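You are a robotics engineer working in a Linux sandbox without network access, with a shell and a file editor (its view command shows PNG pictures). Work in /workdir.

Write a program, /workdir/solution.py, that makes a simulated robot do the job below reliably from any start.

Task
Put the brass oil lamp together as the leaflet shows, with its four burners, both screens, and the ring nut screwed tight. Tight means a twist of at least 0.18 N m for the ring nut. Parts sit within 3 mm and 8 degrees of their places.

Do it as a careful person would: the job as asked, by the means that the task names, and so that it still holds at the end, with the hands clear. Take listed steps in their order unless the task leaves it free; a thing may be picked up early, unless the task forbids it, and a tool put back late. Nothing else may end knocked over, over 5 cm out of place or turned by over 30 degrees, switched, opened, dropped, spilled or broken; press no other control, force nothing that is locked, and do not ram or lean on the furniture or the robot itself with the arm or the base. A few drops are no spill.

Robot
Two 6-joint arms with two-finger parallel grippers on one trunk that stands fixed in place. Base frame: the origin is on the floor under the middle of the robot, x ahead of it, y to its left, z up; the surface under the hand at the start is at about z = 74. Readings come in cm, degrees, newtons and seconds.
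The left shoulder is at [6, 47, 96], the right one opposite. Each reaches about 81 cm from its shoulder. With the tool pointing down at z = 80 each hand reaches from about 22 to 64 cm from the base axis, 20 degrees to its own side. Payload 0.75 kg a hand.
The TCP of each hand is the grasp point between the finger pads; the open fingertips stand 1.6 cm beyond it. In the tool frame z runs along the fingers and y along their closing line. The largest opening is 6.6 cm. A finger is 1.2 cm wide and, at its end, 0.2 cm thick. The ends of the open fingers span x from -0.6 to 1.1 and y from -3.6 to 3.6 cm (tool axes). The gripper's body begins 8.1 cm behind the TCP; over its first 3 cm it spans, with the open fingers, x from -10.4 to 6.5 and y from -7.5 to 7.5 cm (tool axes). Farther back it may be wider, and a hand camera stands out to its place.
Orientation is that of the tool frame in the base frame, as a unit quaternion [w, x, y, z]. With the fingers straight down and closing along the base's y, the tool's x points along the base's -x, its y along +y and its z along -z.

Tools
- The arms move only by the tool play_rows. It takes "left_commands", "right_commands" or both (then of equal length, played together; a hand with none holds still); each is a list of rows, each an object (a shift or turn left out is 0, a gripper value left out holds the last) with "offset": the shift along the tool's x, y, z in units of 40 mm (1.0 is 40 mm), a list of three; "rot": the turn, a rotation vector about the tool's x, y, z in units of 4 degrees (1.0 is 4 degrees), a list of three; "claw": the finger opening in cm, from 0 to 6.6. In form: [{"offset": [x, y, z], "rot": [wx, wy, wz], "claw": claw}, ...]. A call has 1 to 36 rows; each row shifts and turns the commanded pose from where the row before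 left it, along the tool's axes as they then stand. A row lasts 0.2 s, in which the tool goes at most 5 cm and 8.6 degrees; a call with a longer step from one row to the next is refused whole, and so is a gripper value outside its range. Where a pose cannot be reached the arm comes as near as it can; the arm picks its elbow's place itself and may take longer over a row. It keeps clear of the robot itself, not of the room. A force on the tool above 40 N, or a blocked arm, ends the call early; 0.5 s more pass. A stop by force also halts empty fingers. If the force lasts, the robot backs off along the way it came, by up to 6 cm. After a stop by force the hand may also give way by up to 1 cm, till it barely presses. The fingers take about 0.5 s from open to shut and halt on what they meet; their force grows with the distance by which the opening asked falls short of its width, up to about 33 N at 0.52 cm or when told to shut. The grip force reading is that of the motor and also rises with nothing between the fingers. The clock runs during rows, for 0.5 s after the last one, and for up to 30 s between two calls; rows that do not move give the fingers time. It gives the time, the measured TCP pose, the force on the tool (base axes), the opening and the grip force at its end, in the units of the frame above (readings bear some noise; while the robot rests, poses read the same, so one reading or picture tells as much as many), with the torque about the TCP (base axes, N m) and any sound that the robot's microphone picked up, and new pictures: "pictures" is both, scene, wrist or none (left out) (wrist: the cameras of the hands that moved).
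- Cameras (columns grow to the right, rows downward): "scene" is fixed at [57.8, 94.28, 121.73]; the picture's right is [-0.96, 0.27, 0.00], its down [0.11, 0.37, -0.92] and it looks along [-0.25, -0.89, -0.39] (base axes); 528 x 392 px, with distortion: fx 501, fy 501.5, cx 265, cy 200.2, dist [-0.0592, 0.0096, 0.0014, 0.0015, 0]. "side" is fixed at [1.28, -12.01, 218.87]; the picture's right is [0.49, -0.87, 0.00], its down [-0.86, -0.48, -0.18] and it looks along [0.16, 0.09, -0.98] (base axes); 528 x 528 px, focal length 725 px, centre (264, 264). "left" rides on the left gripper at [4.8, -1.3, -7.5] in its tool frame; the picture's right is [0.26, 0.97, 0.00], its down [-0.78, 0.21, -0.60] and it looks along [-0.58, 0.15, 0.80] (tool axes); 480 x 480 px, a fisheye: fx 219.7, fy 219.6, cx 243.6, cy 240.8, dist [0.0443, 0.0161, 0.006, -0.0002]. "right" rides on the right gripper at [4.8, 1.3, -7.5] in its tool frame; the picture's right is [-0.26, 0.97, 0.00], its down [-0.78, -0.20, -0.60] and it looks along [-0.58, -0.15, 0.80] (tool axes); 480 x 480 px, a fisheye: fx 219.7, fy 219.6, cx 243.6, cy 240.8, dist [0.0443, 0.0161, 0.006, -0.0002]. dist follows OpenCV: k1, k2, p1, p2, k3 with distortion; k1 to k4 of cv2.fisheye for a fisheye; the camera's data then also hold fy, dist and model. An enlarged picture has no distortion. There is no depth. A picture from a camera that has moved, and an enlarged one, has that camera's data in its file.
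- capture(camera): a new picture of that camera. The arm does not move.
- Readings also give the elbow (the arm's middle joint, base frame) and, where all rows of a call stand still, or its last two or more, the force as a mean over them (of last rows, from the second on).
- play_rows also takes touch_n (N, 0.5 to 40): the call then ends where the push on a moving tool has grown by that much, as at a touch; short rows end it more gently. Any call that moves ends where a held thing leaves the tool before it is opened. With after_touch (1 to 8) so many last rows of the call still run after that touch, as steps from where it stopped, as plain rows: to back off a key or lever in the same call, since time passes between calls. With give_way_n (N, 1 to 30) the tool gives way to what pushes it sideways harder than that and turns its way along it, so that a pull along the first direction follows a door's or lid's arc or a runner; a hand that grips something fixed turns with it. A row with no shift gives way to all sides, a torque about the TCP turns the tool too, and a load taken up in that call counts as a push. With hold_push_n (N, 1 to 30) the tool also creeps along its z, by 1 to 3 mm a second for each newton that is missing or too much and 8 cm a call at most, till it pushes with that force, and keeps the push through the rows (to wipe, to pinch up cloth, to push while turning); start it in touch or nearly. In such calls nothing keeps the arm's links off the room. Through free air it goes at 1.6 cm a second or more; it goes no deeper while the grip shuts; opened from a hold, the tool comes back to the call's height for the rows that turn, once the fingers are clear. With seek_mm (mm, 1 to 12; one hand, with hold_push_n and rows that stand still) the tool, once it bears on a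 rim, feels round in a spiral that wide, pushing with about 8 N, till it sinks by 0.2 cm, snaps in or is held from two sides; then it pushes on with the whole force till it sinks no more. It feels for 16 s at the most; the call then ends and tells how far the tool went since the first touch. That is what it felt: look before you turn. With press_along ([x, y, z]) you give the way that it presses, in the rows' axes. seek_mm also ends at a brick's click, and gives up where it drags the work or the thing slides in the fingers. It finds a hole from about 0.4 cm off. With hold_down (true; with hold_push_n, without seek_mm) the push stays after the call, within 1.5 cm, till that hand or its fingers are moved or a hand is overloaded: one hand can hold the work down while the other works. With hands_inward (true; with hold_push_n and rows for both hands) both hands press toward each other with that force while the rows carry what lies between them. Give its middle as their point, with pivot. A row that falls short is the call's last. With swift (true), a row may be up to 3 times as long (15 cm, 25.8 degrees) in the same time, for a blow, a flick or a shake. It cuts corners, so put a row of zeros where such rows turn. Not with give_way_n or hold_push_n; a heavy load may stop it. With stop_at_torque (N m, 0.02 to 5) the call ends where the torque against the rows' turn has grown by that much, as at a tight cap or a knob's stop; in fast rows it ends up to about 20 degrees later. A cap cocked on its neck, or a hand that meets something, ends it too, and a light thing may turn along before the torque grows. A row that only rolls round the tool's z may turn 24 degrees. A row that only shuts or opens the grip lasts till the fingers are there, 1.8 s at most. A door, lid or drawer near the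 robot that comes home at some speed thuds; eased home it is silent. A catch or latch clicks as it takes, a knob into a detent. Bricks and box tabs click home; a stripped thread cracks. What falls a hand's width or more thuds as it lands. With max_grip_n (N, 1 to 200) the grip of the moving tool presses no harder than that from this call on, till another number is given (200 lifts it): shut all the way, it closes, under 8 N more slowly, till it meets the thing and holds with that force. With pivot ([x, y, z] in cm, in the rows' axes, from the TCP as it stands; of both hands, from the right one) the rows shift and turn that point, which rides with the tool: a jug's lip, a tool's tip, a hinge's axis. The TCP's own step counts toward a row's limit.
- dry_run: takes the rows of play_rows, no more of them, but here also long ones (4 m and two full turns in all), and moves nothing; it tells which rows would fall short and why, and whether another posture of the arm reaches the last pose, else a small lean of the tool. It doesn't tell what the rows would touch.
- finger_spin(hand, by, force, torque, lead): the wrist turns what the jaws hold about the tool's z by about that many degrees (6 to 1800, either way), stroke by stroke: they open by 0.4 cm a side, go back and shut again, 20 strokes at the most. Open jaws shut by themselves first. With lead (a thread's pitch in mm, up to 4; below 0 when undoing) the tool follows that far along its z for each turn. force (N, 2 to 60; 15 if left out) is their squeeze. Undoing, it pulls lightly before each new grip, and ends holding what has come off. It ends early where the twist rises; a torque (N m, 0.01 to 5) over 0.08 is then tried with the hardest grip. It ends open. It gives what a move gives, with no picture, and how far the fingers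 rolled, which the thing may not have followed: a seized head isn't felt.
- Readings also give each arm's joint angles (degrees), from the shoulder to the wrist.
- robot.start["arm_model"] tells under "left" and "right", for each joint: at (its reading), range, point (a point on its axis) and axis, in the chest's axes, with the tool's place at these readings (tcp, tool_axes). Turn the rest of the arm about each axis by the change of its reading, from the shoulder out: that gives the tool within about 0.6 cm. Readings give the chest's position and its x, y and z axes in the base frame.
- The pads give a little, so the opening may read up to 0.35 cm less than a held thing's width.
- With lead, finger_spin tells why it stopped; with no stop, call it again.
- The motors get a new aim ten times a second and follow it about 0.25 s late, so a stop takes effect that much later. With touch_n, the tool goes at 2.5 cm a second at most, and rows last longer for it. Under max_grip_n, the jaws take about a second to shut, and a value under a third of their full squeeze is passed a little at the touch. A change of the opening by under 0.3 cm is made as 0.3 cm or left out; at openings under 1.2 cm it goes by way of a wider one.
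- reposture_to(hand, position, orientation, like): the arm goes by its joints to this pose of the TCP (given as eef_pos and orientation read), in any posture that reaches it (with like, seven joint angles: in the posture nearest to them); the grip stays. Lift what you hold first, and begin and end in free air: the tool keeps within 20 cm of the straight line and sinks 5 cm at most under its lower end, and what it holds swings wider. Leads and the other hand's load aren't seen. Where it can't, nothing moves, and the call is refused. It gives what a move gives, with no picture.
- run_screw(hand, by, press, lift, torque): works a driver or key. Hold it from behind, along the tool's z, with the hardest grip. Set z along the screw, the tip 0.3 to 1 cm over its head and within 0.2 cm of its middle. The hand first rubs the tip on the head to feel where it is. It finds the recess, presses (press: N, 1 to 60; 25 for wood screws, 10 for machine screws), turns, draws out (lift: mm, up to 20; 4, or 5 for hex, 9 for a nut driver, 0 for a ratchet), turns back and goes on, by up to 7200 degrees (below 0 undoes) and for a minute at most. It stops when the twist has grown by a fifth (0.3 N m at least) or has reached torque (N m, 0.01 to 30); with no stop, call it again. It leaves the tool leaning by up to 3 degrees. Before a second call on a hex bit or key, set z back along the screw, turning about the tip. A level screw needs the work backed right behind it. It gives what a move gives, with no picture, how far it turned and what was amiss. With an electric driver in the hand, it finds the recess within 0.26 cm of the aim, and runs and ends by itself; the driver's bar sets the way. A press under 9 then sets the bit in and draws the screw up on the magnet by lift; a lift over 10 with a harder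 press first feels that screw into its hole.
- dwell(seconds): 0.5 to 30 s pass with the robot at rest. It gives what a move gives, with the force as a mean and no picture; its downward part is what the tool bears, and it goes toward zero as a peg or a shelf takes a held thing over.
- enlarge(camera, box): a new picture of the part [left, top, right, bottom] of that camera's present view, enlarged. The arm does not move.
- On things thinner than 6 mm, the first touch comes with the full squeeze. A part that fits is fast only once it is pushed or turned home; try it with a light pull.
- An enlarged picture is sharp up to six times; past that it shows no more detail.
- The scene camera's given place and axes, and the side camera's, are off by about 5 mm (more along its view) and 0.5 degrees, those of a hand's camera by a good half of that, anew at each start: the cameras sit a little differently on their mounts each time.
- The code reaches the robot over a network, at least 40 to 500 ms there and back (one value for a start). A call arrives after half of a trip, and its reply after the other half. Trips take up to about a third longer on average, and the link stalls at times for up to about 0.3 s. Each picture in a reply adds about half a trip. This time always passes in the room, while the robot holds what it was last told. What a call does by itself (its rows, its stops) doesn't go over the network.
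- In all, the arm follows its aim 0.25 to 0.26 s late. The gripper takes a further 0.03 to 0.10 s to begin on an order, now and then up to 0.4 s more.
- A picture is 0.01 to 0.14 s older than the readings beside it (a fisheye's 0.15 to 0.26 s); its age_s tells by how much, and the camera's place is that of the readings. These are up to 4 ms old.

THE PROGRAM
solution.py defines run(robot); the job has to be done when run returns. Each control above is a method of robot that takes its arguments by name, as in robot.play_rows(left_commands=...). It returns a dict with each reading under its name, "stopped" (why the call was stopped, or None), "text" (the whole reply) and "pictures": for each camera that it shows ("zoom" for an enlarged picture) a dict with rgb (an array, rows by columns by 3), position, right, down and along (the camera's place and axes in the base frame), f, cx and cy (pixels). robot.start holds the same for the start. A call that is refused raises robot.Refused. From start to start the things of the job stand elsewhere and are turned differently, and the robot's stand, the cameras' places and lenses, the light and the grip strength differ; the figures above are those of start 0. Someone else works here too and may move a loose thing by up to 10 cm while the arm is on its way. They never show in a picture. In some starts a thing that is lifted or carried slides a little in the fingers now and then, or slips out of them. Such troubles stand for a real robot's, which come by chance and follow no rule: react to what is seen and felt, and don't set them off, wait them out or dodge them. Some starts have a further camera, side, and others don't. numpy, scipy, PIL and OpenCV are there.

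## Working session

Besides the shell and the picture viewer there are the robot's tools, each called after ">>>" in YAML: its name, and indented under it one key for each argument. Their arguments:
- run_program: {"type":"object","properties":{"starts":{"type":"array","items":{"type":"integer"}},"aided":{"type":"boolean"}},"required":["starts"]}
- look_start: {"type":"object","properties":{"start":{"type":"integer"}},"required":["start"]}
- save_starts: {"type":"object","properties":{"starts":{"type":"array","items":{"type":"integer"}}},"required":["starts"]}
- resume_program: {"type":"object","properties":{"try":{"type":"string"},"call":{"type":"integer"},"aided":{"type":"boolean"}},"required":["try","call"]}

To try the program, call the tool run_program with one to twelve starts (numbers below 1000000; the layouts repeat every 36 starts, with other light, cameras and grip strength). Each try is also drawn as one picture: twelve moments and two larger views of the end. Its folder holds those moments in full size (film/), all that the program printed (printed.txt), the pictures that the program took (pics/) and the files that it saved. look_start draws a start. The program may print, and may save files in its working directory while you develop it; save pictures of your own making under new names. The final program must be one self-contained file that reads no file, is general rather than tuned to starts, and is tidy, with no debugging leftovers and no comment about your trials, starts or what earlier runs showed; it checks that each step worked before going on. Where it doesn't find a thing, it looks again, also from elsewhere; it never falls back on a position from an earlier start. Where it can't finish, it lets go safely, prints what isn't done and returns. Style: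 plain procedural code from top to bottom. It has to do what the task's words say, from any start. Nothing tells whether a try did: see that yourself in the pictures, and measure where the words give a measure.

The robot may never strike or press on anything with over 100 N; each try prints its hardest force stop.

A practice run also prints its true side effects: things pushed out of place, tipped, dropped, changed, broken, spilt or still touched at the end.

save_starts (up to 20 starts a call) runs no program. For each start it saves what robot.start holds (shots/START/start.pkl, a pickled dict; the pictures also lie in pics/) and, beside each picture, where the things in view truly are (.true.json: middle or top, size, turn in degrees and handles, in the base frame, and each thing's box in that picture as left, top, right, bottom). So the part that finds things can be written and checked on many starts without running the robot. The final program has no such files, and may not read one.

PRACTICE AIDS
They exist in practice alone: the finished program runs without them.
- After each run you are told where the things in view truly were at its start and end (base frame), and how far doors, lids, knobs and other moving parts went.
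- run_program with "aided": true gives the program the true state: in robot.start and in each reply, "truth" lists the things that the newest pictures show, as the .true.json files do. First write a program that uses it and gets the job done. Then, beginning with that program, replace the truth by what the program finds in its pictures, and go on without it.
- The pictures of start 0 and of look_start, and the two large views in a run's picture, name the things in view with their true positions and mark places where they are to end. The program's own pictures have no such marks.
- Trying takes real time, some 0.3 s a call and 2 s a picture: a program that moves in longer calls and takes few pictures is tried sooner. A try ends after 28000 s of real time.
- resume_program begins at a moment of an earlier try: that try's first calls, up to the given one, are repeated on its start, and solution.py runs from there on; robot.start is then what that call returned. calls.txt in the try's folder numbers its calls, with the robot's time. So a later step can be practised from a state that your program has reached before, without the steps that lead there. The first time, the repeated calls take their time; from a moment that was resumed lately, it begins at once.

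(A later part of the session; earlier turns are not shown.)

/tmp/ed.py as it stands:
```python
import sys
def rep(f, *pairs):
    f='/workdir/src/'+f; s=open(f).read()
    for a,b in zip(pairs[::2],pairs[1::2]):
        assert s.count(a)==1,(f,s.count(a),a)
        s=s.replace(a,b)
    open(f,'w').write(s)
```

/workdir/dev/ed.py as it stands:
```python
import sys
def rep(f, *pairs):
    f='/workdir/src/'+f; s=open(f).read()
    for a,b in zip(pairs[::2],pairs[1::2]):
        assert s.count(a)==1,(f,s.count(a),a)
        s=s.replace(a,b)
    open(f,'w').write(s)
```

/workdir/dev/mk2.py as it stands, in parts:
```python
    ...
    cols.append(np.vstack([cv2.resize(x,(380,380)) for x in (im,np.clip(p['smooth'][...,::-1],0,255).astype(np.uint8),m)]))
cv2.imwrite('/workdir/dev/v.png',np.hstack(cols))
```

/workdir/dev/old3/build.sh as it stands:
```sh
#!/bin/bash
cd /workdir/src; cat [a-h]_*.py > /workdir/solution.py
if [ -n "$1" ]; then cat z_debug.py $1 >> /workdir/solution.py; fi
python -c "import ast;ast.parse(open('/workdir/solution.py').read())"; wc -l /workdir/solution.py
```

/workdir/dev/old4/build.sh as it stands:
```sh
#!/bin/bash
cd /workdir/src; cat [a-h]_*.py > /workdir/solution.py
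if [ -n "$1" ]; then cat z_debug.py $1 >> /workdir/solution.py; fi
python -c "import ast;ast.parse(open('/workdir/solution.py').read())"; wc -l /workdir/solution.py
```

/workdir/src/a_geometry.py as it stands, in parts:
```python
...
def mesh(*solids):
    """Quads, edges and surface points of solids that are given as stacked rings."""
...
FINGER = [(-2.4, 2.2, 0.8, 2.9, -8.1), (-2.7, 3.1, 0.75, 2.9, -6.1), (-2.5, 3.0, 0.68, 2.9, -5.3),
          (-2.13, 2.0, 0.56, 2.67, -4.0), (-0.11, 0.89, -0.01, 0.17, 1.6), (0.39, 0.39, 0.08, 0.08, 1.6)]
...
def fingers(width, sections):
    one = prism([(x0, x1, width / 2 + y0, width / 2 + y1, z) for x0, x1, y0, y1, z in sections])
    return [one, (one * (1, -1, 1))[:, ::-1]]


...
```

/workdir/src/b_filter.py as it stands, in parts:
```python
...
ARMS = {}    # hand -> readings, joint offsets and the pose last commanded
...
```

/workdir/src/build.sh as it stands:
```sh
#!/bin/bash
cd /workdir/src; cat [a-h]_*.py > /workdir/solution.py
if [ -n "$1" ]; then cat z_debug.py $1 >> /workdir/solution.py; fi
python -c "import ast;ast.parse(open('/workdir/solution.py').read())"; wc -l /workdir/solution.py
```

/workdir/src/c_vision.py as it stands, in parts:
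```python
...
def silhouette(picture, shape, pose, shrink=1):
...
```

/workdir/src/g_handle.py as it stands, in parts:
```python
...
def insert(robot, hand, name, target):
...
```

```bash
cd /workdir; sed -n 420,760p solution.py
```

```text
    view = inverse(pose_of("camera " + hand)) @ pose_of(hand)
    core = cv2.erode(silhouette(picture, mesh(*fingers(ARMS[hand]["width"], FINGER)), view), np.ones((21, 21), np.uint8))
    grey = picture["rgb"][core > 0].mean(0)
    cast = np.log(grey / grey[1] / (1, 1, 0.905))
    return np.exp(np.clip(cast, -0.03, 0.03) - cast).astype(np.float32)


def prepared(picture, hand):
    """The picture with its colours balanced, and a soft mask for each material."""
    raw = cv2.GaussianBlur(picture["rgb"].astype(np.float32), (0, 0), 0.8)
    smooth = raw * ARMS[hand]["gains"]
    smooth = np.where(raw > 250, smooth.max(2, keepdims=True), smooth)   # a channel at its limit is the brightest
    red, green, blue = np.moveaxis(smooth, 2, 0)
    yellow, ruddy = np.log(((red + green) / 2 + 4) / (blue + 4)), np.log((red + 4) / (green + 4))
    brass = step(yellow - 1.7 * ruddy - 0.36, 0.04) * step(ruddy + 0.04, 0.02) * step(yellow - 0.45, 0.04)
    shine = step(np.maximum(red, raw[..., 0]) - 238, 5) * step(green - 205, 8)
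    leaf = step(-ruddy - 0.08, 0.02) * step(yellow - 0.05, 0.03)
    return {**picture, "hand": hand, "smooth": smooth, "brass": np.maximum(brass, shine), "green": leaf,
            "screen": np.maximum(leaf, brass), "wick": step(0.24 - yellow, 0.03) * step(green - 70, 6),
            "copper": step(ruddy - 0.47, 0.03) * (1 - brass), "wood": step(ruddy - 0.29, 0.02) * (1 - brass),
            "paper": step(blue - 105, 8) * step(yellow - 0.02, 0.02) * step(0.3 - yellow, 0.02),
            "dark": step(0.62 - yellow - green / 180, 0.04) * step(72 - green, 6) * (1 - leaf),
            "table": step(yellow - 0.24, 0.03) * step(ruddy - 0.05, 0.02) * step(0.3 - ruddy, 0.02) * (1 - brass)}


def wide_picture(robot, hand):
    return prepared(robot.capture(camera=hand)["pictures"][hand], hand)


def close_picture(robot, hand, points, margin):
    """An enlarged picture of points in the room and the margin round them, or None if they are out of view."""
    lens, seen = ARMS[hand]["lens"], apply(inverse(pose_of("camera " + hand)), np.atleast_2d(points))
    seen = seen[unit(seen)[:, 2] > 0.55]
    if not len(seen):
        return None
    places = pixels(lens, seen)
    low, high = places.min(0), places.max(0)
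    half = int(np.clip((high - low).max() / 2 + margin * lens["f"] / length(seen.mean(0)), 40, 170))
    u, v = np.clip((low + high) / 2, half, np.array(lens["rgb"].shape[1::-1]) - half).astype(int).tolist()
    reply = robot.enlarge(camera=hand, box=[u - half, v - half, u + half, v + half])
    return prepared(reply["pictures"]["zoom"], hand)


# ---------------------------------------------------------------- fitting shapes to pictures

def facing(shape, eye):
    return ((eye - shape["centres"]) * shape["normals"]).sum(1) > 0


def covered(shape, pose, points, gap=0.12):
    """Which points, in the camera's frame, lie more than a gap behind the shape at that pose."""
    result = np.zeros(len(points), bool)
    directions, middle = unit(points), apply(pose, shape["middle"])
    near = np.nonzero(np.linalg.norm(np.cross(directions, middle), axis=1) < shape["radius"])[0]
    if not len(near):
        return result
    front = facing(shape, inverse(pose)[:3, 3])
    quads, normals = apply(pose, shape["vertices"])[shape["faces"][front]], shape["normals"][front] @ pose[:3, :3].T
    sides = np.cross(np.roll(quads, -1, 1), quads).reshape(-1, 3).astype(np.float32)
    face, ray = np.nonzero((sides @ directions[near].T.astype(np.float32) >= -1e-6).reshape(-1, 4, len(near)).all(1))
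    ray = near[ray]
    depth = (normals[face] * quads[face, 0]).sum(1) / np.minimum((normals[face] * directions[ray]).sum(1), -1e-9)
    result[ray[(depth > 0) & (depth < np.linalg.norm(points[ray], axis=1) - gap)]] = True
    return result


def in_view(picture, without=()):
    """Shape, pose in the camera's frame and colour of all that may hide something from a picture's camera."""
    view, hand = inverse(pose_of("camera " + picture["hand"])), picture["hand"]
    bodies = [(SHAPES[kind(name)], view @ pose_of(name), COLOURS.get(kind(name), "brass"))
              for name in things() if name not in without and name != "leaflet"]
    other = fingers(ARMS[OTHER[hand]]["width"], FINGER) + [block(*box) for box in HAND_BOXES]
    return bodies + [(mesh(*fingers(ARMS[hand]["width"], FINGER)), view @ pose_of(hand), "dark"),
                     (mesh(*other), view @ pose_of(OTHER[hand]), "dark")]


def outline(picture, shape, pose, colour, bodies):
    """Points on the shape's visible edges, the way each edge faces, and whether it stands out from the rest."""
    front = facing(shape, inverse(pose)[:3, 3])[shape["beside"]]
    rim = front[:, 0] != front[:, 1]
    chosen = np.nonzero(rim | (front[:, 0] & shape["sharp"]))[0]
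    ends = apply(pose, shape["vertices"])[shape["edges"][chosen]]
    spans = np.linalg.norm(np.cross(unit(ends[:, 0]), unit(ends[:, 1])), axis=1) * picture["f"]
    marks = np.r_[0, np.cumsum(spans)]
    along = np.arange(1, marks[-1], 3.0)
    edge = np.searchsorted(marks, along) - 1
    points = ends[edge, 0] + (ends[edge, 1] - ends[edge, 0]) * ((along - marks[edge]) / spans[edge])[:, None]
    kept = np.nonzero(inside(picture, pixels(picture, points)))[0]
    kept = kept[::1 + len(kept) // 500]
    edge, points = edge[kept], points[kept]
    outward = unit(np.cross(points, ends[edge, 1] - ends[edge, 0]))
    faces = shape["normals"][shape["beside"][chosen[edge]]].sum(1) @ pose[:3, :3].T
    outward *= np.sign((outward * faces).sum(1))[:, None]
    aside = outward * np.linalg.norm(points, axis=1, keepdims=True) * 4 / picture["f"]
    hidden = covered(shape, pose, points)
    alone = rim[chosen[edge]] & ~covered(shape, pose, points + aside, -99)
    for body, place, material in bodies:
        hidden |= covered(body, place, np.r_[points + aside, points - aside], 0.05).reshape(2, -1).any(0)
        if material == colour:
            alone &= ~covered(body, place, points + aside, -99)
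    normals = unit(pixels(picture, points + aside / 100) - pixels(picture, points))
    return apply(inverse(pose), points[~hidden]), normals[~hidden], alone[~hidden]


def sample(picture, layer, places):
    return cv2.remap(picture[layer], places.astype(np.float32), None, cv2.INTER_LINEAR, borderMode=cv2.BORDER_REPLICATE)


def contrast(change):
    red, green, blue = np.moveaxis(change, -1, 0)
    return np.sqrt((red + green + blue) ** 2 / 9 + 3 * ((red + green) / 2 - blue) ** 2 + 3 * (red - green) ** 2)


def suiting(alone, within, beyond):
    """How well a part's colour on the two sides of an edge suits an edge of that part."""
    return np.where(alone, (0.15 + 0.85 * within) * (1 - 0.7 * beyond),
                    0.5 * (0.15 + 0.85 * np.maximum(within, beyond)))


def nearest_edges(picture, places, normals, alone, colour, blur):
    """How far along each normal the picture's edge lies, and how much that can be trusted."""
    reach = int(3 * blur + 3)
    steps = np.arange(-reach - 3, reach + 4)
    colours, mask = (sample(picture, layer, places[:, None] + normals[:, None] * steps[:, None])
                     for layer in ("smooth", colour))
    slope = contrast(colours[:, 4:-2] - colours[:, 2:-4])
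    before, here, after = slope[:, :-2], slope[:, 1:-1], slope[:, 2:]
    offsets = steps[4:-4] + np.clip(0.5 * (before - after) / np.minimum(before - 2 * here + after, -1e-6), -0.5, 0.5)
    weights = (suiting(alone[:, None], mask[:, 1:-7], mask[:, 7:-1]) * (here >= before) * (here > after)
               * here ** 2 / (here ** 2 + 144) * np.exp(-0.5 * (offsets / blur) ** 2))
    total = weights.sum(1)
    return (weights * offsets).sum(1) / (total + 1e-9), total / (total + 0.15)


def shift_by_edges(picture, places, normals, alone, colour, doubt):
    """The shift in pixels, within a doubt given as a covariance, that lays an outline best on the picture's edges."""
    shifts = np.mgrid[-75:76:3, -75:76:3].reshape(2, -1).T
    misfits = ((shifts @ np.linalg.inv(doubt + 4 * np.eye(2))) * shifts).sum(1)
    shifts, misfits = shifts[misfits < 22], misfits[misfits < 22]
    places, normals, alone = (values[::1 + len(places) // 120] for values in (places, normals, alone))
    spots = places + shifts[:, None]
    slope = contrast(sample(picture, "smooth", spots + 2 * normals) - sample(picture, "smooth", spots - 2 * normals))
    scores = suiting(alone, *(sample(picture, colour, spots + side * normals) for side in (-3.5, 3.5)))
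    rarity = 1 / (((normals @ normals.T) ** 8).mean(1) + 0.15)   # a few edges across the others tell much
    scores = np.average(scores * slope ** 2 / (slope ** 2 + 400), axis=1, weights=rarity)
    return shifts[np.argmax(np.log(scores + 0.02) - 0.04 * misfits)]


def silhouette(picture, shape, pose, shrink=1):
    canvas = np.zeros(np.array(picture["rgb"].shape[:2]) // shrink, np.uint8)
    vertices = apply(pose, shape["vertices"])
    faces = shape["faces"][facing(shape, inverse(pose)[:3, 3])]
    places = np.clip((pixels(picture, vertices) + 0.5) / shrink - 0.5, -2000, 2000)
    for quad in np.round(places * 8).astype(np.int32)[faces[(vertices[faces, 2] > 0.3).all(1)]]:
        cv2.fillConvexPoly(canvas, quad, 1, shift=3)
    return canvas


def evidence(picture, colour, bodies, depth):
    """A small map: 1 for the colour, -1 for other colours, 0 where something known explains or hides it."""
    size = tuple(np.array(picture["rgb"].shape[1::-1]) // 3)
    result = cv2.resize(2 * picture[colour] - 1, size, interpolation=cv2.INTER_AREA)
    for shape, pose, material in bodies:
        if material == colour or material != "wood" and length(apply(pose, shape["middle"])) < depth + 5:
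            result[silhouette(picture, shape, pose, 3) > 0] = 0
    return result


def shift_by_colour(picture, signs, shape, pose, reach):
    """The shift in pixels, up to reach, that lays the shape best on a map of evidence, and how well it lies."""
    body = silhouette(picture, shape, pose, 3).astype(np.float32)
    ring = cv2.dilate(body, np.ones((5, 5), np.uint8)) - body
    if body.sum() < 4 or ring.sum() < 4:
        return np.zeros(2), 0.0
    reach = int(reach / 3) + 1
    scores = cv2.matchTemplate(np.pad(signs, reach), body / body.sum() - ring / ring.sum(), cv2.TM_CCORR) / 2
    v, u = np.unravel_index(scores.argmax(), scores.shape)
    return 3.0 * (np.array([u, v]) - reach), float(scores.max())


def relation(name, hand):
    """How the filter's unknowns shift and turn a thing as a hand's camera sees it."""
    origin, axes = pose_of(name)[:3, 3], pose_of("camera " + hand)[:3, :3]
    return np.kron(np.eye(2), axes.T) @ (sensitivity(name, origin) - sensitivity("camera " + hand, origin))


def model_error(points, origin):
    """The covariance of what a fit gets wrong however sharp the picture: shapes and edges are not exact."""
    centre = points.mean(0)
    error = np.diag(np.square([0.012 + 0.0006 * length(centre)] * 3 + [0.002 + 0.012 / length(points.std(0))] * 3))
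    error[:3, :3] += 0.004 ** 2 * np.outer(centre, centre)
    lever = np.eye(6)
    lever[:3, 3:] = np.cross(np.eye(3), origin - centre).T
    return lever @ error @ lever.T


def flow(picture, points, origin):
    """How the places of points in the picture move as their thing shifts, and turns about its origin."""
    places = pixels(picture, points)
    shifts = np.stack([pixels(picture, points + e) - places for e in np.eye(3) * 1e-3], 2) * 1e3
    return np.concatenate([shifts, np.cross((points - origin)[:, None], shifts)], 2)


def rough_doubt(slopes, prior):
    return np.sqrt(np.percentile(((slopes @ prior) * slopes).sum(1), 85))


def fit(picture, name):
    """Fit a part's or the own fingers' outline to a picture, from what is believed. None if too little shows."""
    if name in HANDS:
        shape, colour, bodies = mesh(*fingers(ARMS[name]["width"], FINGER)), "dark", []
    else:
        shape, colour, bodies = SHAPES[kind(name)], COLOURS.get(kind(name), "brass"), in_view(picture, [name, *LOST])
    if kind(name) in SECOND_COLOURS:
        picture = {**picture, colour: np.maximum(picture[colour], picture[SECOND_COLOURS[kind(name)]])}
    start, matrix = inverse(pose_of("camera " + picture["hand"])) @ pose_of(name), relation(name, picture["hand"])
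    prior, twist, blur = matrix @ COVARIANCE @ matrix.T, np.zeros(6), None
    laden = name == "foot" and on_lamp("stem")   # then the bare rod tells where it stands, but hardly how high
    height = laden * np.outer(np.r_[start[:3, 2], 0, 0, 0], np.r_[start[:3, 2], 0, 0, 0])
    for round_ in range(14):
        pose = nudged(start, twist)
        if round_ in (0, 1, 4, 8, 12):
            local, normals, alone = outline(picture, shape, pose, colour, bodies)
            if name in HANDS:
                local, normals, alone = (values[alone & (local[:, 2] > -2.5)] for values in (local, normals, alone))
            if len(local) < 15:
                return None
        points = apply(pose, local)
        places, motion = pixels(picture, points), flow(picture, points, pose[:3, 3])
        if kind(name) in ROUND:
            motion[..., 3:] -= (motion[..., 3:] @ start[:3, 2])[..., None] * start[:3, 2]
        slopes = (motion * normals[..., None]).sum(1)
        error = model_error(points, pose[:3, 3]) + 0.3 ** 2 * height
        if blur is None:
            doubt, parent, common = rough_doubt(slopes, prior), NODES[name]["parent"], motion.mean(0)
            if doubt > (25 if parent in HANDS else 5 if parent is None and not laden else np.inf):
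                signs = evidence(picture, colour, bodies, length(points.mean(0)))
                shift = shift_by_colour(picture, signs, shape, pose, min(3.5 * doubt, 180))[0]
            else:
                shift = shift_by_edges(picture, places, normals, alone, colour, common @ (prior + error) @ common.T)
                doubt = rough_doubt(slopes - normals @ common, prior)
            offsets, trust, blur = normals @ shift, np.ones(len(places)), np.clip(doubt, 3.5, 10)
        else:
            offsets, trust = nearest_edges(picture, places, normals, alone, colour, blur)
            blur = max(1.5, blur * 0.82)
        noise = (0.7 * blur / 1.5) ** 2 + (0.012 * picture["f"] / points[:, 2]) ** 2
        weights = trust / noise * min(0.2, 25 / len(places))
        swell = 0.3 + 0.015 * picture["f"] / points[:, 2]   # the whole outline may lie that much farther out
        weighed = slopes * weights[:, None]
        weighed -= np.outer(weights * swell, swell @ weighed) / (1 + weights @ swell ** 2)
        information, pull = weighed.T @ slopes, weighed.T @ (offsets + slopes @ twist)
        push = np.linalg.solve(np.eye(6) + information @ (prior + error), pull)
        twist = (prior + error) @ push
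    damping = np.linalg.inv(np.eye(6) + information @ (error + 2 ** 2 * height))
    return {"sensitivity": matrix, "information": damping @ information, "pull": damping @ pull, "places": places,
            "edges": float(np.average(trust, weights=0.3 + alone)), "surprise": float(np.sqrt(max(push @ twist, 0))),
            "filled": float(sample(picture, colour, (places - 3 * normals)[None]).mean())}


def sound(result, surprise=4.5):
    return (result is not None and result["surprise"] < surprise and result["filled"] > 0.55
            and result["edges"] > min(0.52, 0.38 + 0.07 * result["surprise"]))


def unsettle(name, eye, scale):
    """Doubt a scale more all that lies between a hand's camera and a thing."""
    loosen(eye, scale * STRAY)
    while name is not None and name not in HANDS:
        parent = NODES[name]["parent"]
        turn = 1.5 * (kind(name) in SYMMETRY)
        loosen(name, scale * (4 * SLIDE if parent in HANDS else spread(0.15, 0.15, 0, 0, 0, turn) if parent is None
                              else spread(0.02, 0.02, 0.08, 1, 1, turn)))
        name = parent
    if name in HANDS and name != eye:
        loosen(name, scale * STRAY)


def observe(picture, name, surprise=4.5, leeway=()):
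    """Refine a thing's pose from a picture; a clear fit may take more doubt, by the scales of the leeway.

    True if the thing is there, False if it plainly isn't, None if the picture doesn't tell.
    """
    first = result = None if picture is None else fit(picture, name)
    if not sound(result, surprise):
        if result is None or len(result["places"]) < 40:
            return None
        before = COVARIANCE.copy()
        for scale in leeway:
            unsettle(name, picture["hand"], scale)
            result = fit(picture, name)
            if sound(result, 3.5) and result["edges"] > 0.58 and result["filled"] > 0.7 and len(result["places"]) >= 40:
                break
        else:
            COVARIANCE[:] = before
            return False if first["filled"] < 0.5 or first["edges"] < 0.3 else None
    believe(result)
    return True


def largest_doubt(matrix):
    return float(np.sqrt(np.linalg.eigvalsh(matrix @ COVARIANCE @ matrix.T)[-1]))


def look(robot, hand, name, surprise=4.5, leeway=()):
    margin = 0.6 + 2.5 * largest_doubt(relation(name, hand)[:3]) + 0.25 * max(leeway, default=0)
    return observe(close_picture(robot, hand, cloud_of(name), margin), name, surprise, leeway)


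def showing(hand, name):
    """The share of a thing that a hand's camera has in clear view."""
    picture = {"hand": hand}
    points = apply(inverse(pose_of("camera " + hand)) @ pose_of(name), SHAPES[kind(name)]["cloud"][::8])
    clear = unit(points)[:, 2] > 0.6
    for shape, pose, _ in in_view(picture, [name, *LOST]):
        clear &= ~covered(shape, pose, points)
    return clear.mean()


# ---------------------------------------------------------------- room to move in

STAND_FRONT, STAND_TOP = 16.0, 84.0   # the slab that carries the arms
WEIGHTS = {"stem": 2.1, "dish": 4.0, "font": 5.0, "lid": 1.0, "bracket": 1.0, "spacer": 0.8, "nut": 0.7}   # newtons
HEAVY = ("stem", "dish", "font")
BOX_EDGES = np.array([prism([(*box[:4], z) for z in np.linspace(*box[4:], 6)]) for box in HAND_BOXES]).reshape(-1, 3)


def joints_for(hand, tool):
    """The readings at which the tool truly has this pose, or None if the arm can't take it."""
    q = solve_joints(hand, tool @ inverse(NODES[hand]["pose"]))
    if q is None:
        return None
    q = q - ARMS[hand]["offsets"]
    return q if (q > LOWEST).all() and (q < HIGHEST).all() else None


def tool_at(hand, q):
    return forward(hand, q + ARMS[hand]["offsets"]) @ NODES[hand]["pose"]


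def strain(q):
    """How near a posture is to the ends of the joints' ranges, and how far the wrist is twisted."""
```

```bash
cd /workdir; cat dev/wb.py; ls shots | wc -l; nproc
```

```text
import sys,glob,os,cv2,json,numpy as np,pickle
src=''.join(open(f).read() for f in sorted(glob.glob('/workdir/src/[a-c]_*.py')))
exec(src)
dirs={}
for d in sorted(glob.glob('runs/*_start*'))+glob.glob('shots/*'):
    if os.path.exists(d+'/pics/000_left.png') and os.path.exists(d+'/pics/000_scene.png'):
        k=int(d.split('start')[-1].split('/')[-1]); dirs.setdefault(k,d)
nom={h:camera_pose(json.load(open('start0/pics/000_%s.json'%h))) for h in HANDS}
tool={'left':frame([33.54,11.42,98.25],Rotation.from_quat([0,1,.006,-.004]).as_matrix()),'right':frame([32.53,-13.97,103.76],Rotation.from_quat([0,1,-.004,-.002]).as_matrix())}
out=[]
for k,d in sorted(dirs.items()):
    for h in HANDS:
        p=json.load(open(d+'/pics/000_%s.json'%h)); p['rgb']=cv2.imread(d+'/pics/000_%s.png'%h)[...,::-1]
        f=silhouette(p,mesh(*fingers(6.6,FINGER)),inverse(nom[h])@tool[h])
        core=cv2.erode(f,np.ones((21,21),np.uint8))>0; out_=cv2.dilate(f,np.ones((21,21),np.uint8))
        pts=np.array([(x,y,74) for x in range(32,58) for y in range(-40,41)],float)
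        c=apply(inverse(camera_pose(p)),pts); c=c[unit(c)[:,2]>0.6]; u,v=pixels(p,c).round().astype(int).T
        ok=out_[v,u]==0; t=np.median(p['rgb'][v[ok],u[ok]],0)
        px=p['rgb'][core].astype(float); fi=px[px.sum(1)>45].mean(0)
        ch=lambda c:(np.log(c[0]/c[1]),np.log(c[1]/c[2]),c[1])
        out.append((k,h=='right',*ch(t),*ch(fi),ok.sum()))
out=np.array(out); np.save('dev/wb.npy',out); np.set_printoptions(precision=2,suppress=True,linewidth=160)
print(len(out)); print(np.percentile(out[:,2:],[0,2,10,50,90,98,100],axis=0))
m=np.median(out,0)
for r in out:
    if abs(r[2]-m[2])>0.08 or abs(r[3]-m[3])>0.1 or abs(np.log(r[4]/m[4]))>0.35: print(r)
d=out[:,2:4]-out[:,5:7]; print('table-finger',d.mean(0),d.std(0),d.min(0),d.max(0))
166
2
```

```bash
cd /workdir/src; python - <<'E'
import sys; sys.path.insert(0,'/workdir/dev')
from ed import rep
rep('c_vision.py','''    core = cv2.erode(silhouette(picture, mesh(*fingers(ARMS[hand]["width"], FINGER)), view), np.ones((21, 21), np.uint8))
    grey = picture["rgb"][core > 0].mean(0)
''','''    body = silhouette(picture, mesh(*fingers(ARMS[hand]["width"], FINGER)), view)
    grey = picture["rgb"][cv2.erode(body, np.ones((21, 21), np.uint8)) > 0].mean(0)
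''')
E
./build.sh; cd ..; python dev/wb.py
```

```text
2084 /workdir/solution.py
446
[[   0.04    0.22   70.     -0.18   -0.02   34.82  673.  ]
 [   0.13    0.28   78.9    -0.06    0.03   37.03  842.7 ]
 [   0.15    0.31   85.     -0.04    0.06   40.15  997.5 ]
 [   0.19    0.38   95.      0.      0.09   44.65 1120.  ]
 [   0.22    0.47  107.      0.04    0.13   50.74 1224.  ]
 [   0.26    0.54  116.      0.08    0.16   54.33 1270.3 ]
 [   0.53    0.58  126.      0.37    0.37   62.86 1286.  ]]
[  2.     0.     0.22   0.48 108.5    0.06   0.14  44.8  972.  ]
[  15.      0.      0.18    0.5    94.     -0.      0.11   42.33 1057.  ]
[  17.      0.      0.2     0.48  105.5     0.04    0.08   48.5  1198.  ]
[  20.      1.      0.14    0.27  107.     -0.04    0.04   46.71 1143.  ]
[  23.      0.      0.17    0.51  113.      0.02    0.15   53.86 1117.  ]
[  28.      0.      0.23    0.58   80.      0.05    0.1    37.47 1060.  ]
[  30.      0.      0.2     0.48   97.      0.04    0.11   41.34 1223.  ]
[ 31.     0.     0.19   0.51  97.     0.02   0.13  44.71 991.  ]
[  37.      0.      0.18    0.56   93.      0.04    0.13   41.88 1044.  ]
[ 39.     1.     0.27   0.38  89.     0.03   0.13  44.41 985.  ]
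[  40.      0.      0.16    0.51   90.     -0.01    0.09   44.61 1165.  ]
[  53.      0.      0.23    0.54  103.      0.07    0.12   47.71 1094.  ]
[  60.      1.      0.33    0.44   91.5     0.16    0.19   41.74 1044.  ]
[  64.      0.      0.17    0.54   89.     -0.02    0.08   41.66 1221.  ]
[  67.      0.      0.21    0.54   91.      0.03    0.13   40.91 1191.  ]
[  73.      0.      0.17    0.49   83.      0.      0.15   40.43 1166.  ]
[  76.      0.      0.22    0.52   89.      0.04    0.11   44.69 1109.  ]
[  83.      1.      0.28    0.38  104.      0.1     0.13   49.77 1185.  ]
[  86.      1.      0.53    0.53   83.      0.37    0.37   42.59 1135.  ]
[  89.      0.      0.15    0.56   96.     -0.03    0.11   42.15 1078.  ]
[1003.      0.      0.22    0.54   82.      0.04    0.11   38.92 1188.  ]
[1007.      0.      0.19    0.51   90.      0.02    0.1    42.64 1219.  ]
[2002.      0.      0.24    0.53   97.      0.07    0.18   47.81 1256.  ]
[2003.      0.      0.21    0.5    89.      0.05    0.12   41.45 1193.  ]
[2005.      1.      0.15    0.27   96.     -0.04    0.04   46.67 1082.  ]
[2015.      0.      0.2     0.51   97.      0.02    0.1    45.93 1021.  ]
[2019.      0.      0.27    0.51   73.      0.08    0.12   39.95 1149.  ]
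[2021.      0.      0.27    0.46   82.      0.08    0.17   42.18 1108.  ]
[2033.      0.      0.16    0.49   90.     -0.01    0.1    41.09 1098.  ]
[2038.      0.      0.21    0.54  100.      0.04    0.11   45.98 1135.  ]
[2039.      0.      0.2     0.48   99.      0.04    0.11   46.6  1192.  ]
[2041.      1.      0.15    0.27  119.     -0.02    0.06   53.77 1048.  ]
[2047.      0.      0.24    0.58  100.      0.08    0.14   44.74 1145.  ]
[2048.      0.      0.23    0.48   86.      0.07    0.16   40.45 1102.  ]
[2051.      0.      0.21    0.51   92.      0.03    0.13   41.97 1115.  ]
[2054.      0.      0.11    0.48   92.     -0.05    0.1    38.68 1074.  ]
[2056.      0.      0.14    0.48   97.     -0.02    0.06   46.51 1227.  ]
[2064.      1.      0.04    0.22  102.     -0.18   -0.02   44.88 1101.  ]
[2068.      0.      0.29    0.47   94.      0.15    0.17   43.67 1209.  ]
[2071.      0.      0.1     0.45   83.5    -0.1     0.04   41.21 1182.  ]
[2085.      0.      0.21    0.5    96.      0.04    0.1    46.08 1150.  ]
[2085.      1.      0.27    0.41   87.5     0.1     0.19   38.35 1008.  ]
[2089.      0.      0.13    0.49  111.     -0.03    0.07   49.06 1009.  ]
[2092.      0.      0.19    0.49  101.      0.02    0.11   46.25 1281.  ]
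[2105.      0.      0.17    0.48  100.      0.      0.08   43.69 1141.  ]
[2107.      1.      0.14    0.25   86.     -0.08    0.02   43.08 1152.  ]
[2109.      1.      0.28    0.36   82.      0.03    0.11   40.68  978.  ]
[2110.      0.      0.19    0.5    96.      0.01    0.09   46.12 1279.  ]
[2116.      0.      0.25    0.54   77.      0.04    0.12   40.16 1236.  ]
[2119.      0.      0.19    0.49   95.      0.01    0.08   45.45 1277.  ]
table-finger [0.19 0.29] [0.02 0.06] [0.14 0.16] [0.25 0.48]
```

```bash
cd /workdir; sed -n 760,1200p solution.py
```

```text
    """How near a posture is to the ends of the joints' ranges, and how far the wrist is twisted."""
    margins = np.degrees(np.minimum(q - LOWEST, HIGHEST - q))
    near, very_near = (np.maximum(0, 1 - margins / wanted) ** 2 for wanted in ((20, 8, 25, 70, 20, 25), 4))
    return float((near + 6 * very_near).sum() + 0.1 * (q[3] ** 2 + q[5] ** 2))


def trail(hand, q, sense, name):
    """How far the soft joints trail their commands, by weight and by friction against the sense they last moved in."""
    points, axes, tool = arm_frames(hand, q)
    at_elbow, at_hand, at_tool = (np.cross(point - points, axes)[:, 2] / 30
                                  for point in (points[2], points[4] + 7 * tool[:3, 2], tool[:3, 3]))
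    own = at_hand + at_elbow * (0, 0.75, 0, 0, 0, 0)
    load = at_tool * WEIGHTS.get(name, 0)
    friction = np.abs(own) * (0, 0.37, 0, 0, 0, 0) + (0.1, 0.41, 0.38, 0.1, 0.2, 0.05)
    return np.radians(sense * friction - own * (0, 0.69, 0.4, 2, 0.8, 0) - load * (0, 0.065, 0.065, 0.3, 0.3, 0))


def overreach(hand, q, name):
    """By how much an arm reaches too far to lift a part with ease. At about 5 cm its shoulder is too weak."""
    return max(0.0, (np.degrees(abs(trail(hand, q, -1, name)[1])) - 3.65) / 0.063)


def hand_corners(width):
    return np.r_[np.reshape(fingers(width, FINGER), (-1, 3)), BOX_EDGES]


def arm_points(hand):
    arm = ARMS[hand]
    joints, _, tool = arm_frames(hand, arm["joints"] + arm["offsets"])
    bones = np.r_[np.linspace(joints[2], joints[4], 10), np.linspace(joints[4], apply(tool, (0, 0, -14)), 3)]
    around = np.concatenate([bones + 6 * sign * axis for axis in np.eye(3) for sign in (-1, 1)])
    body = mesh(*fingers(arm["width"], FINGER), *[block(*box) for box in HAND_BOXES])["cloud"]
    return np.r_[around, apply(tool, body), apply(tool, hand_corners(arm["width"]))]


def obstacles(hand=None, without=()):
    """Points on all that stands on the table and, for a hand that is named, on the other arm."""
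    clouds = [cloud_of(name)[::1 if SHAPES[kind(name)]["radius"] > 5 else 4] for name in things()
              if name not in without and (hand is None or NODES[name]["parent"] != hand)]
    return np.concatenate(clouds + [arm_points(OTHER[hand]) if hand else np.zeros((0, 3))])


def box_distance(points, low, high):
    return np.linalg.norm(np.maximum(np.maximum(low - points, points - high), 0), axis=-1)


def hand_distance(tool, width, points):
    """The least distance from points to a hand."""
    local = apply(inverse(tool), points)
    local = local[(np.abs(local - (-2, 0, -11)) < (13, 12, 17)).all(1)]
    if not len(local):
        return 4.0
    local[:, 1] = np.abs(local[:, 1])
    sections = np.array(FINGER[:-1])
    x0, x1, y0, y1 = (np.interp(local[:, 2], sections[:, 4], sections[:, k]) for k in range(4))
    to_finger = box_distance(local, np.c_[x0, y0 + width / 2, 0 * x0 - 8.1], np.c_[x1, y1 + width / 2, 0 * x0 + 1.6])
    boxes = np.array(HAND_BOXES)[:, None]
    return float(min(4, to_finger.min(), box_distance(local, boxes[..., ::2], boxes[..., 1::2]).min()))


def clearance(hand, q, width, points, load=None):
    """The least distance of an arm, and of a load (shape, pose in the tool), from points, table and stand."""
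    joints, _, tool = arm_frames(hand, q + ARMS[hand]["offsets"])
    corners = apply(tool, hand_corners(width))
    share = np.clip((points - joints[2]) @ (joints[4] - joints[2]) / FOREARM ** 2, 0, 1)[:, None]
    gaps = [hand_distance(tool, width, points), corners[:, 2].min() - TABLE + 0.8,
            np.linalg.norm(points - joints[2] - share * (joints[4] - joints[2]), axis=1).min() - 4]
    if load is not None:
        vertices = load[0]["vertices"]
        gaps.append(box_distance(apply(inverse(tool @ load[1]), points), vertices.min(0), vertices.max(0)).min())
        corners = np.r_[corners, apply(tool @ load[1], vertices)]
        gaps.append(corners[:, 2].min() - TABLE + 0.8)
    return float(min(*gaps, np.maximum(corners[:, 0] - STAND_FRONT, corners[:, 2] - STAND_TOP).min() - 1))


def load_of(hand):
    name = held(hand)
    return None if name is None else (SHAPES[kind(name)], NODES[name]["pose"])


def lifted(hand, q, height):
    """The posture with the wrist higher, and drawn in toward the shoulder where it must be."""
    tool = raised(forward(hand, q), height)
    wrist = tool[:3, 3] - tool[:3, 2] * WRIST_TO_TCP - SHOULDER[hand]
    limit = max(56.0, length(wrist - (0, 0, height)))
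    for_weight = min(overreach(hand, q, held(hand)) - max(0, 4 - height), 10 * height)
    for_length = length(wrist[:2]) - np.sqrt(max(limit ** 2 - wrist[2] ** 2, 1))
    tool[:2, 3] -= unit(wrist[:2]) * max(0, for_weight, for_length)
    result = solve_joints(hand, tool)
    if result[4] < LOWEST[4] or np.abs(result - q)[3:].max() > 1.0:
        result[3:] = q[3:]
    return np.clip(result, np.minimum(LOWEST, q), np.maximum(HIGHEST, q))


def route(hand, goal):
    """Postures that lead to the goal over all that is in the way, as low as will do, or None."""
    start, width, load, points = ARMS[hand]["joints"], ARMS[hand]["width"], load_of(hand), obstacles(hand)
    ends = [min(2.5, clearance(hand, q, width, points, load)) for q in (start, goal)]
    best, least = None, np.inf
    for level in (0, 84, 88, 92, 97, 102, 107, 112, 118):
        up, down = ([lifted(hand, q, h) for h in np.linspace(0, max(0, level - forward(hand, q)[2, 3]), 6)]
                    for q in (start, goal))
        across = list(np.linspace(up[-1], down[-1], 3 + int(np.abs(up[-1] - down[-1]).max() / 0.06)))
        path = up + across[1:-1] + down[::-1]
        spots = np.array([forward(hand, q)[:3, 3] for q in path])
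        gaps = np.array([clearance(hand, q, width, points, load) for q in path])
        wanted = np.array([min(2.5, *(0.8 * end - 0.1 + 0.2 * length(spot - at)
                                      for end, at in zip(ends, spots[[0, -1]]))) for spot in spots])
        lack, touches = (wanted - gaps).max(), (gaps < np.minimum(wanted, 0.3)).any()
        if lack < 1.5 and lack + 1.5 * touches < least:
            best, least = path, lack + 1.5 * touches
        if lack <= 0:
            break
    return best


# ---------------------------------------------------------------- moving

def send(robot, hand, aims, claw=None, **options):
    """Command a list of tool poses, one a row."""
    arm, rows, reply = ARMS[hand], [], None
    for aim in aims:
        start, way = arm["command"], difference(aim, arm["command"])
        parts = int(max(length(way[:3]) / 4.8, np.degrees(length(way[3:])) / 8.2)) + 1
        for part in range(1, parts + 1):
            target = nudged(start, way * part / parts)
            change = difference(inverse(arm["command"]) @ target, np.eye(4))
            rows.append({"offset": (change[:3] / 4).tolist(), "rot": (np.degrees(change[3:]) / 4).tolist(),
                         **({} if claw is None else {"claw": float(claw)})})
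            arm["command"] = target
    for first in range(0, len(rows), 36):
        reply = note(robot.play_rows(**{hand + "_commands": rows[first:first + 36]}, **options))
        if reply["stopped"]:
            arm.update(command=read_tool(reply, hand), sense=np.zeros(6), adrift=True)
            break
    return reply


def follow(robot, hand, path, speed, claw=None, free=True, **options):
    """Go through postures at a speed in cm a second, leading each joint. In free air, learn from what is missed."""
    arm = ARMS[hand]
    path = np.array([arm["joints"], *path])
    ways = np.array([difference(forward(hand, b), forward(hand, a)) for a, b in zip(path, path[1:])])
    turns = np.maximum(np.linalg.norm(ways[:, 3:], axis=1), np.abs(np.diff(path, axis=0)).max(1) * 0.7)
    marks = np.r_[0, np.cumsum(np.maximum(np.linalg.norm(ways[:, :3], axis=1) * 5 / speed, turns / 0.11) + 1e-9)]
    count = int(marks[-1] + min(2, marks[-1]) + 1)
    pace = np.cumsum(np.minimum(3, np.minimum(np.arange(1, count + 1), np.arange(count, 0, -1))))
    arm["lag"] *= np.exp(-np.abs(path[-1] - path[0]).max())
    aims, before = [], path[0]
    for q in np.array([np.interp(pace / pace[-1] * marks[-1], marks, column) for column in path.T]).T:
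        arm["sense"] = np.clip(arm["sense"] + (q - before) / 0.001, -1, 1)
        learned = arm["lag"].mean(0) + arm["sense"] * (arm["lag"][1] - arm["lag"][0]) / 2
        aims.append(forward(hand, q + trail(hand, q, arm["sense"], held(hand)) + learned))
        before = q
    reply = send(robot, hand, aims + aims[-1:], claw, **options)
    if reply["stopped"] or not free:
        return reply
    short = length(difference(forward(hand, path[-1]), forward(hand, arm["joints"]))[:3])
    if short > 0.9:
        take_command(robot, hand)   # the robot may have held the arm back, and then rows count from there
        if short > 2.5:
            raise Trouble("the %s arm is held back" % hand)
    else:
        missed = 0.5 * np.clip(path[-1] - arm["joints"], -0.02, 0.02)
        arm["lag"] = np.clip(arm["lag"] + missed * (0.75 + 0.25 * np.outer((-1, 1), arm["sense"])), -0.02, 0.02)
    return reply


def must(reply):
    if reply["stopped"]:
        raise Trouble("the arm was stopped: %s" % reply["stopped"])
    return reply


def reach(hand, tool):
    q = joints_for(hand, tool)
    if q is None:
        raise Trouble("a pose is beyond the %s arm" % hand)
    return q


def travel(robot, hand, q, claw=None):
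    path = route(hand, q)
    if path is None:
        raise Trouble("there is no free way for the %s arm" % hand)
    must(follow(robot, hand, path, 11 if held(hand) else 16, claw))


def slide(robot, hand, tool, speed=5, claw=None, **options):
    """Move the tool along a straight line."""
    start = pose_of(hand)
    way = difference(tool, start)
    count = int(length(way[:3]) + length(way[3:]) * 10) + 1
    path = [joints_for(hand, nudged(start, way * k / count)) for k in range(1, count)]
    return follow(robot, hand, [q for q in path if q is not None] + [reach(hand, tool)], speed, claw, **options)


def jaws(robot, hand, width, **options):
    return send(robot, hand, [ARMS[hand]["command"]], width, **options)


def take_command(robot, hand):
    """Rows only ever say 'so much farther', so now and then tell the arm outright where it is to be."""
    arm = ARMS[hand]
    tool = forward(hand, arm["joints"] + trail(hand, arm["joints"], 0, held(hand)))
    x, y, z, w = Rotation.from_matrix(tool[:3, :3]).as_quat()
    arm.update(command=tool, sense=np.zeros(6), lag=np.zeros((2, 6)), adrift=False)
    try:
        note(robot.reposture_to(hand=hand, position=tool[:3, 3].tolist(), orientation=[w, x, y, z], like=arm["angles"]))
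    except robot.Refused:   # too near the robot itself; where the arm stands then has to do for its command
        arm["adrift"] = True


def station(hand, x, y, z, azimuth, tilt):
    """The posture for a pose given as for the left hand, mirrored for the right."""
    side = 1 if hand == "left" else -1
    return reach(hand, frame((x, side * y, z), pointing(side * azimuth, tilt)))


def park(robot, hand):
    """Take an arm to its own side; the other one goes first if it is in the way."""
    homes = {side: station(side, 30, 42, 106, 0, 10) for side in HANDS}
    away = [side for side in (OTHER[hand], hand) if np.abs(homes[side] - ARMS[side]["joints"]).max() > 0.1]
    if hand in away:
        for side in away if len(away) == 2 and route(hand, homes[hand]) is None else [hand]:
            travel(robot, side, homes[side], None if held(side) else OPEN)


# ---------------------------------------------------------------- finding the parts

COUNTS = {"foot": 1, "dish": 1, "font": 1, "bracket": 1, "stem": 1, "nut": 1, "spacer": 1, "lid": 1,
          "burner": 4, "screen": 2}
LEANS = {"stem": (0, 82), "spacer": (0, 90), "nut": (0, 101), "burner": (0, 90), "screen": (0, 90)}   # as parts rest
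STATIONS = [(30, 42, 106, 0, 10), (36, 13, 106, -10, 15), (50, 33, 107, -105, 25), (38, 26, 106, 0, -20),
            (44, 26, 106, -150, -20), (34, 34, 106, -90, -20), (44, 26, 108, 35, 10), (52, 45, 105, -40, 15)]
LOST = set()   # things that are not where they were last seen
VIEWS = []     # wide pictures, each with the readings it was taken at


def missing(kinds=COUNTS):
    return [k for k in kinds if sum(kind(name) == k and name not in LOST for name in things()) < COUNTS[k]]


def resting(part, lean, yaw, place):
    """The pose of a part that rests, leaning by some degrees, on the table or on or in the holder, over a place."""
    axes = rot_z(np.radians(yaw)) @ rot_x(np.radians(lean))
    on_holder = ("holder" in NODES and lean in LEANS.get(part, (0,))
                 and (np.abs(apply(inverse(pose_of("holder")), (*place[:2], 0))[:2]) < (5.75, 9.25)).all())
    height = TABLE + (0.6 if part == "screen" and lean == 0 else 1.7 * on_holder) - bottom(part, frame(axes=axes))
    return frame((*(place[:2] - (axes @ SHAPES[part]["cloud"].mean(0))[:2]), height), axes)


def on_table(name, pose, shift):
    """Believe a thing to rest at a pose, give or take a shift."""
    lean = 4 if not upright(pose) else 2 if kind(name) == "screen" else 0.1
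    spin = 0.1 if upright(pose) and kind(name) not in SYMMETRY else min(10, 15 * shift)
    put(name, None, pose, spread(shift, shift, 0.02 if upright(pose) else 0.08, lean, lean, spin))


def ground_point(picture, place, height):
    camera = pose_of("camera " + picture["hand"])
    ray = camera[:3, :3] @ rays(picture, place)[0]
    return camera[:3, 3] + ray * (height - camera[2, 3]) / min(ray[2], -0.05)


def laid_on(picture, signs, centre, part, lean, yaw):
    """How well a part that rests with a lean and a yaw can be laid on a patch of evidence, and its pose then."""
    def under(place, pose):
        return resting(part, lean, yaw, ground_point(picture, place, apply(pose, SHAPES[part]["cloud"].mean(0))[2]))

    view = inverse(pose_of("camera " + picture["hand"]))
    pose = under(centre, resting(part, lean, yaw, ground_point(picture, centre, TABLE + 2)))
    for limit in (70, 20):
        shift, score = shift_by_colour(picture, signs, SHAPES[part], view @ pose, limit)
        centre = centre + shift
        pose = under(centre, pose)
        if score < 0.3:
            break
    return score, yaw, pose


def identify(picture, direction, colour, kinds):
    """Try the missing kinds of part on a patch of colour, and take the one that fits."""
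    view, centre = inverse(pose_of("camera " + picture["hand"])), pixels(picture, direction)[0]
    depth = length(apply(view, ground_point(picture, centre, TABLE + 2)))
    signs, guesses = evidence(picture, colour, in_view(picture, LOST), depth - 10), []
    for part in kinds:
        leans = LEANS.get(part, (0,))
        propped = [leans[-1] + more for more in (-36, -18, 18, 36) if LOST and part in LEANS]   # on something else
        for lean in [*leans, *propped]:
            period, pitch = (360, 20) if lean else (SYMMETRY.get(part, 0), 10)
            yaws = range(0, period + 1, pitch)
            for _ in range(2 if period else 1):
                score, yaw, pose = max((laid_on(picture, signs, centre, part, lean, yaw) for yaw in yaws),
                                       key=lambda guess: guess[0])
                yaws = yaw + pitch * np.array([-0.33, 0, 0.33])
            guesses.append((score - 0.1 * (lean in propped), part, pose))
    best = (0, None, None, None)
    for score, part, pose in sorted(guesses, key=lambda guess: -guess[0])[:4]:
        if score > 0.5 and all(length(pose_of(name)[:2, 3] - pose[:2, 3]) > 2.5
                               for name in things() if name not in LOST and kind(name) in COUNTS):
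            on_table(part + " guess", pose, 0.4)
            result = fit(picture, part + " guess") if showing(picture["hand"], part + " guess") > 0.7 else None
            del NODES[part + " guess"]
            if sound(result) and result["edges"] > 0.6 and result["edges"] + score > max(1.3, best[0]):
                best = (result["edges"] + score, part, pose, result)
    _, part, pose, result = best
    if part is None:
        return
    names = [part] if COUNTS[part] == 1 else ["%s %d" % (part, i + 1) for i in range(COUNTS[part])]
    name = min((n for n in names if n in LOST or n not in NODES),
               key=lambda n: length(pose_of(n)[:3, 3] - pose[:3, 3]) if n in NODES else 12)
    on_table(name, pose, 6)
    result["sensitivity"] = relation(name, picture["hand"])
    believe(result)
    LOST.discard(name)


def discover(robot, hand, wide):
    """Take a closer look at each patch of a part's colour that no known thing explains."""
    for colour, mask in (("brass", "brass"), ("copper", "copper"), ("screen", "green")):
        kinds = [part for part in COUNTS if COLOURS.get(part, "brass") == colour]
        _, labels, stats, centres = cv2.connectedComponentsWithStats(
            cv2.morphologyEx((wide[mask] > 0.5).astype(np.uint8), cv2.MORPH_CLOSE, np.ones((3, 3), np.uint8)))
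        for label in 1 + np.argsort(-stats[1:, 4]):
            patch = (labels == label).astype(np.uint8)
            ring = cv2.dilate(patch, np.ones((9, 9), np.uint8)) > patch
            if (patch.sum() < 15 or (wide["table"] + wide["wood"])[ring].mean() < 0.3
                    or wide["paper"][ring].mean() > 0.4):
                continue
            for _ in range(3):
                free = patch.copy()
                for shape, pose, material in in_view(wide, LOST):
                    if material != "wood":
                        free[cv2.dilate(silhouette(wide, shape, pose), np.ones((5, 5), np.uint8)) > 0] = 0
                places = np.argwhere(free)[:, ::-1]
                if not missing(kinds) or len(places) < max(15, patch.sum() / 20):
                    break
                centre, known = np.median(places, axis=0), len(things()) - len(LOST)
                point = ground_point(wide, centre, TABLE + 1.5)
                if point[0] < STAND_FRONT or length(point - pose_of("camera " + hand)[:3, 3]) > 62:
                    break
                edge = [ground_point(wide, place, TABLE + 1.5) for place in places[::1 + len(places) // 60]]
                picture = close_picture(robot, hand, edge, 2.0)
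                if picture is not None:
                    identify(picture, rays(wide, centre)[0], colour, missing(kinds))
                if len(things()) - len(LOST) == known:
                    break


def loose_things():
    return [name for name in things() if kind(name) in COUNTS and NODES[name]["parent"] is None]


def scan(robot, hand, limit=6):
    """From where the hand is, look at known things, which calibrates the arm, and then for missing ones."""
    wide, eye = wide_picture(robot, hand), pose_of("camera " + hand)[:3, 3]
    if "holder" not in NODES:
        VIEWS.append((wide, ARMS[hand]["joints"]))
    near = [name for name in loose_things() if name not in LOST and length(pose_of(name)[:3, 3] - eye) < 58]
    near = [name for name in near if showing(hand, name) > 0.75]
    for name in sorted(near, key=lambda name: -SHAPES[kind(name)]["radius"])[:limit]:
        if not look(robot, hand, name):
            on_table(name, pose_of(name), 1.5)
            if not look(robot, hand, name):
                LOST.add(name)
    discover(robot, hand, wide)


def seen_as(points, layer):
    """How much points in the room have a colour in each wide picture; NaN where it doesn't show them."""
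    values = []
    for wide, joints in VIEWS:
        hand = wide["hand"]
        seen = apply(inverse(forward(hand, joints + ARMS[hand]["offsets"]) @ NODES["camera " + hand]["pose"]), points)
        u, v = np.clip(pixels(wide, seen), 0, np.array(wide["rgb"].shape[1::-1]) - 1).round().astype(int).T
        values.append(np.where((unit(seen)[:, 2] > 0.5) & (wide["dark"][v, u] < 0.5), wide[layer][v, u], np.nan))
    return np.array(values)


def best_pose(poses, within, around, layer):
    """Of some poses, the one at which points within a thing have its colour and points around it have not."""
    points = np.r_[within, around]
    signs = np.r_[np.ones(len(within)), -np.ones(len(around))]
    values = seen_as(np.concatenate([apply(pose, points) for pose in poses]), layer) - 0.35
    return poses[(np.nansum(values, 0).reshape(len(poses), -1) @ signs).argmax()]


def find_furniture():
    """The table's near edge, the leaflet and the holder are only kept clear of; wide pictures do for that."""
    strips = [(x, seen_as(np.array([(x, y, TABLE) for y in range(-30, 31, 2)]), "table")) for x in range(16, 44)]
    edge = next((x for x, seen in strips if np.nansum(seen - 0.4) > 10), 40)
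    put("table", None, frame((edge, 0, TABLE)), np.zeros(6))
    board = np.array([(0.68 * z, y, z) for z in (1, 3, 8, 16, 24) for y in np.linspace(-20, 20, 9)])
    beside = np.array([(x, y, 0) for x in (-1, -3) for y in np.linspace(-20, 20, 9)]
                      + [(0.68 * z, y, z) for z in (2, 6, 10, 14, 18) for y in (-23, 23)])
    pose = frame((62, 0, TABLE))
    for size in (3, 0.6):
        steps = np.arange(-6, 7) * size
        pose = best_pose([nudged(pose, spread(x, 2 * y, 0, 0, 0, 2.5 * a)) for x, y, a in product(steps, repeat=3)],
                         board, beside, "paper")
    put("leaflet", None, pose, np.zeros(6))
    top = np.array([(x, y, 1.7) for x in np.linspace(-5, 5, 4) for y in np.linspace(-8.5, 8.5, 6)])
    beside = np.array([(x, y, 0) for x in (-7, 7) for y in np.linspace(-8, 8, 5)]
                      + [(x, y, 0) for x in np.linspace(-5, 5, 4) for y in (-10.5, 10.5)])
    screens = [pose_of(name) for name in things() if kind(name) == "screen"]
    pose = frame((*np.mean(screens, 0)[:2, 3], TABLE))
    pose = best_pose([pose @ turned(a) @ frame((0, -5.7, 0)) for a in range(0, 360, 2)], top, beside, "wood")
    put("holder", None, pose, np.zeros(6))
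    VIEWS.clear()


def search(robot, kinds=COUNTS, least=0):
    """Look from one station after another till nothing of these kinds is missing."""
    for number, numbers in enumerate(STATIONS):
        for hand in HANDS:
            if number >= least and not missing(kinds):
                return
            if not held(hand):
                park(robot, OTHER[hand])
                travel(robot, hand, station(hand, *numbers), OPEN)
                scan(robot, hand)
    if missing(kinds):
        raise Trouble("not found: " + ", ".join(missing(kinds)))


def survey(robot):
    for hand in HANDS:
        ARMS[hand]["gains"] = white_balance(ARMS[hand]["lens"], hand)
        tool = pose_of(hand)
        must(follow(robot, hand, [lifted(hand, ARMS[hand]["joints"], h) for h in
                                  np.linspace(0, max(0, 106 - tool[2, 3]), 6)], 16))
        park(robot, hand)
        take_command(robot, hand)
        for width in (2.0, OPEN):
            jaws(robot, hand, width)
            observe(close_picture(robot, hand, pose_of(hand)[:3, 3], 5), hand)
    search(robot, least=3)
    find_furniture()
```

```bash
cd /workdir/src; ./build.sh x_run.py; cat x_run.py
```

```text
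2217 /workdir/solution.py
_run = run
def run(robot):
    robot = _Spy(robot)
    try: _run(robot)
    except Exception: print(_tb.format_exc()[-700:]); log(_tb.format_exc())
    report(all_truth(robot))
    print("t", _D["t"], "pics", _D["pics"], "cpu %.0f" % (_time.process_time() - _D["cpu"]))
```

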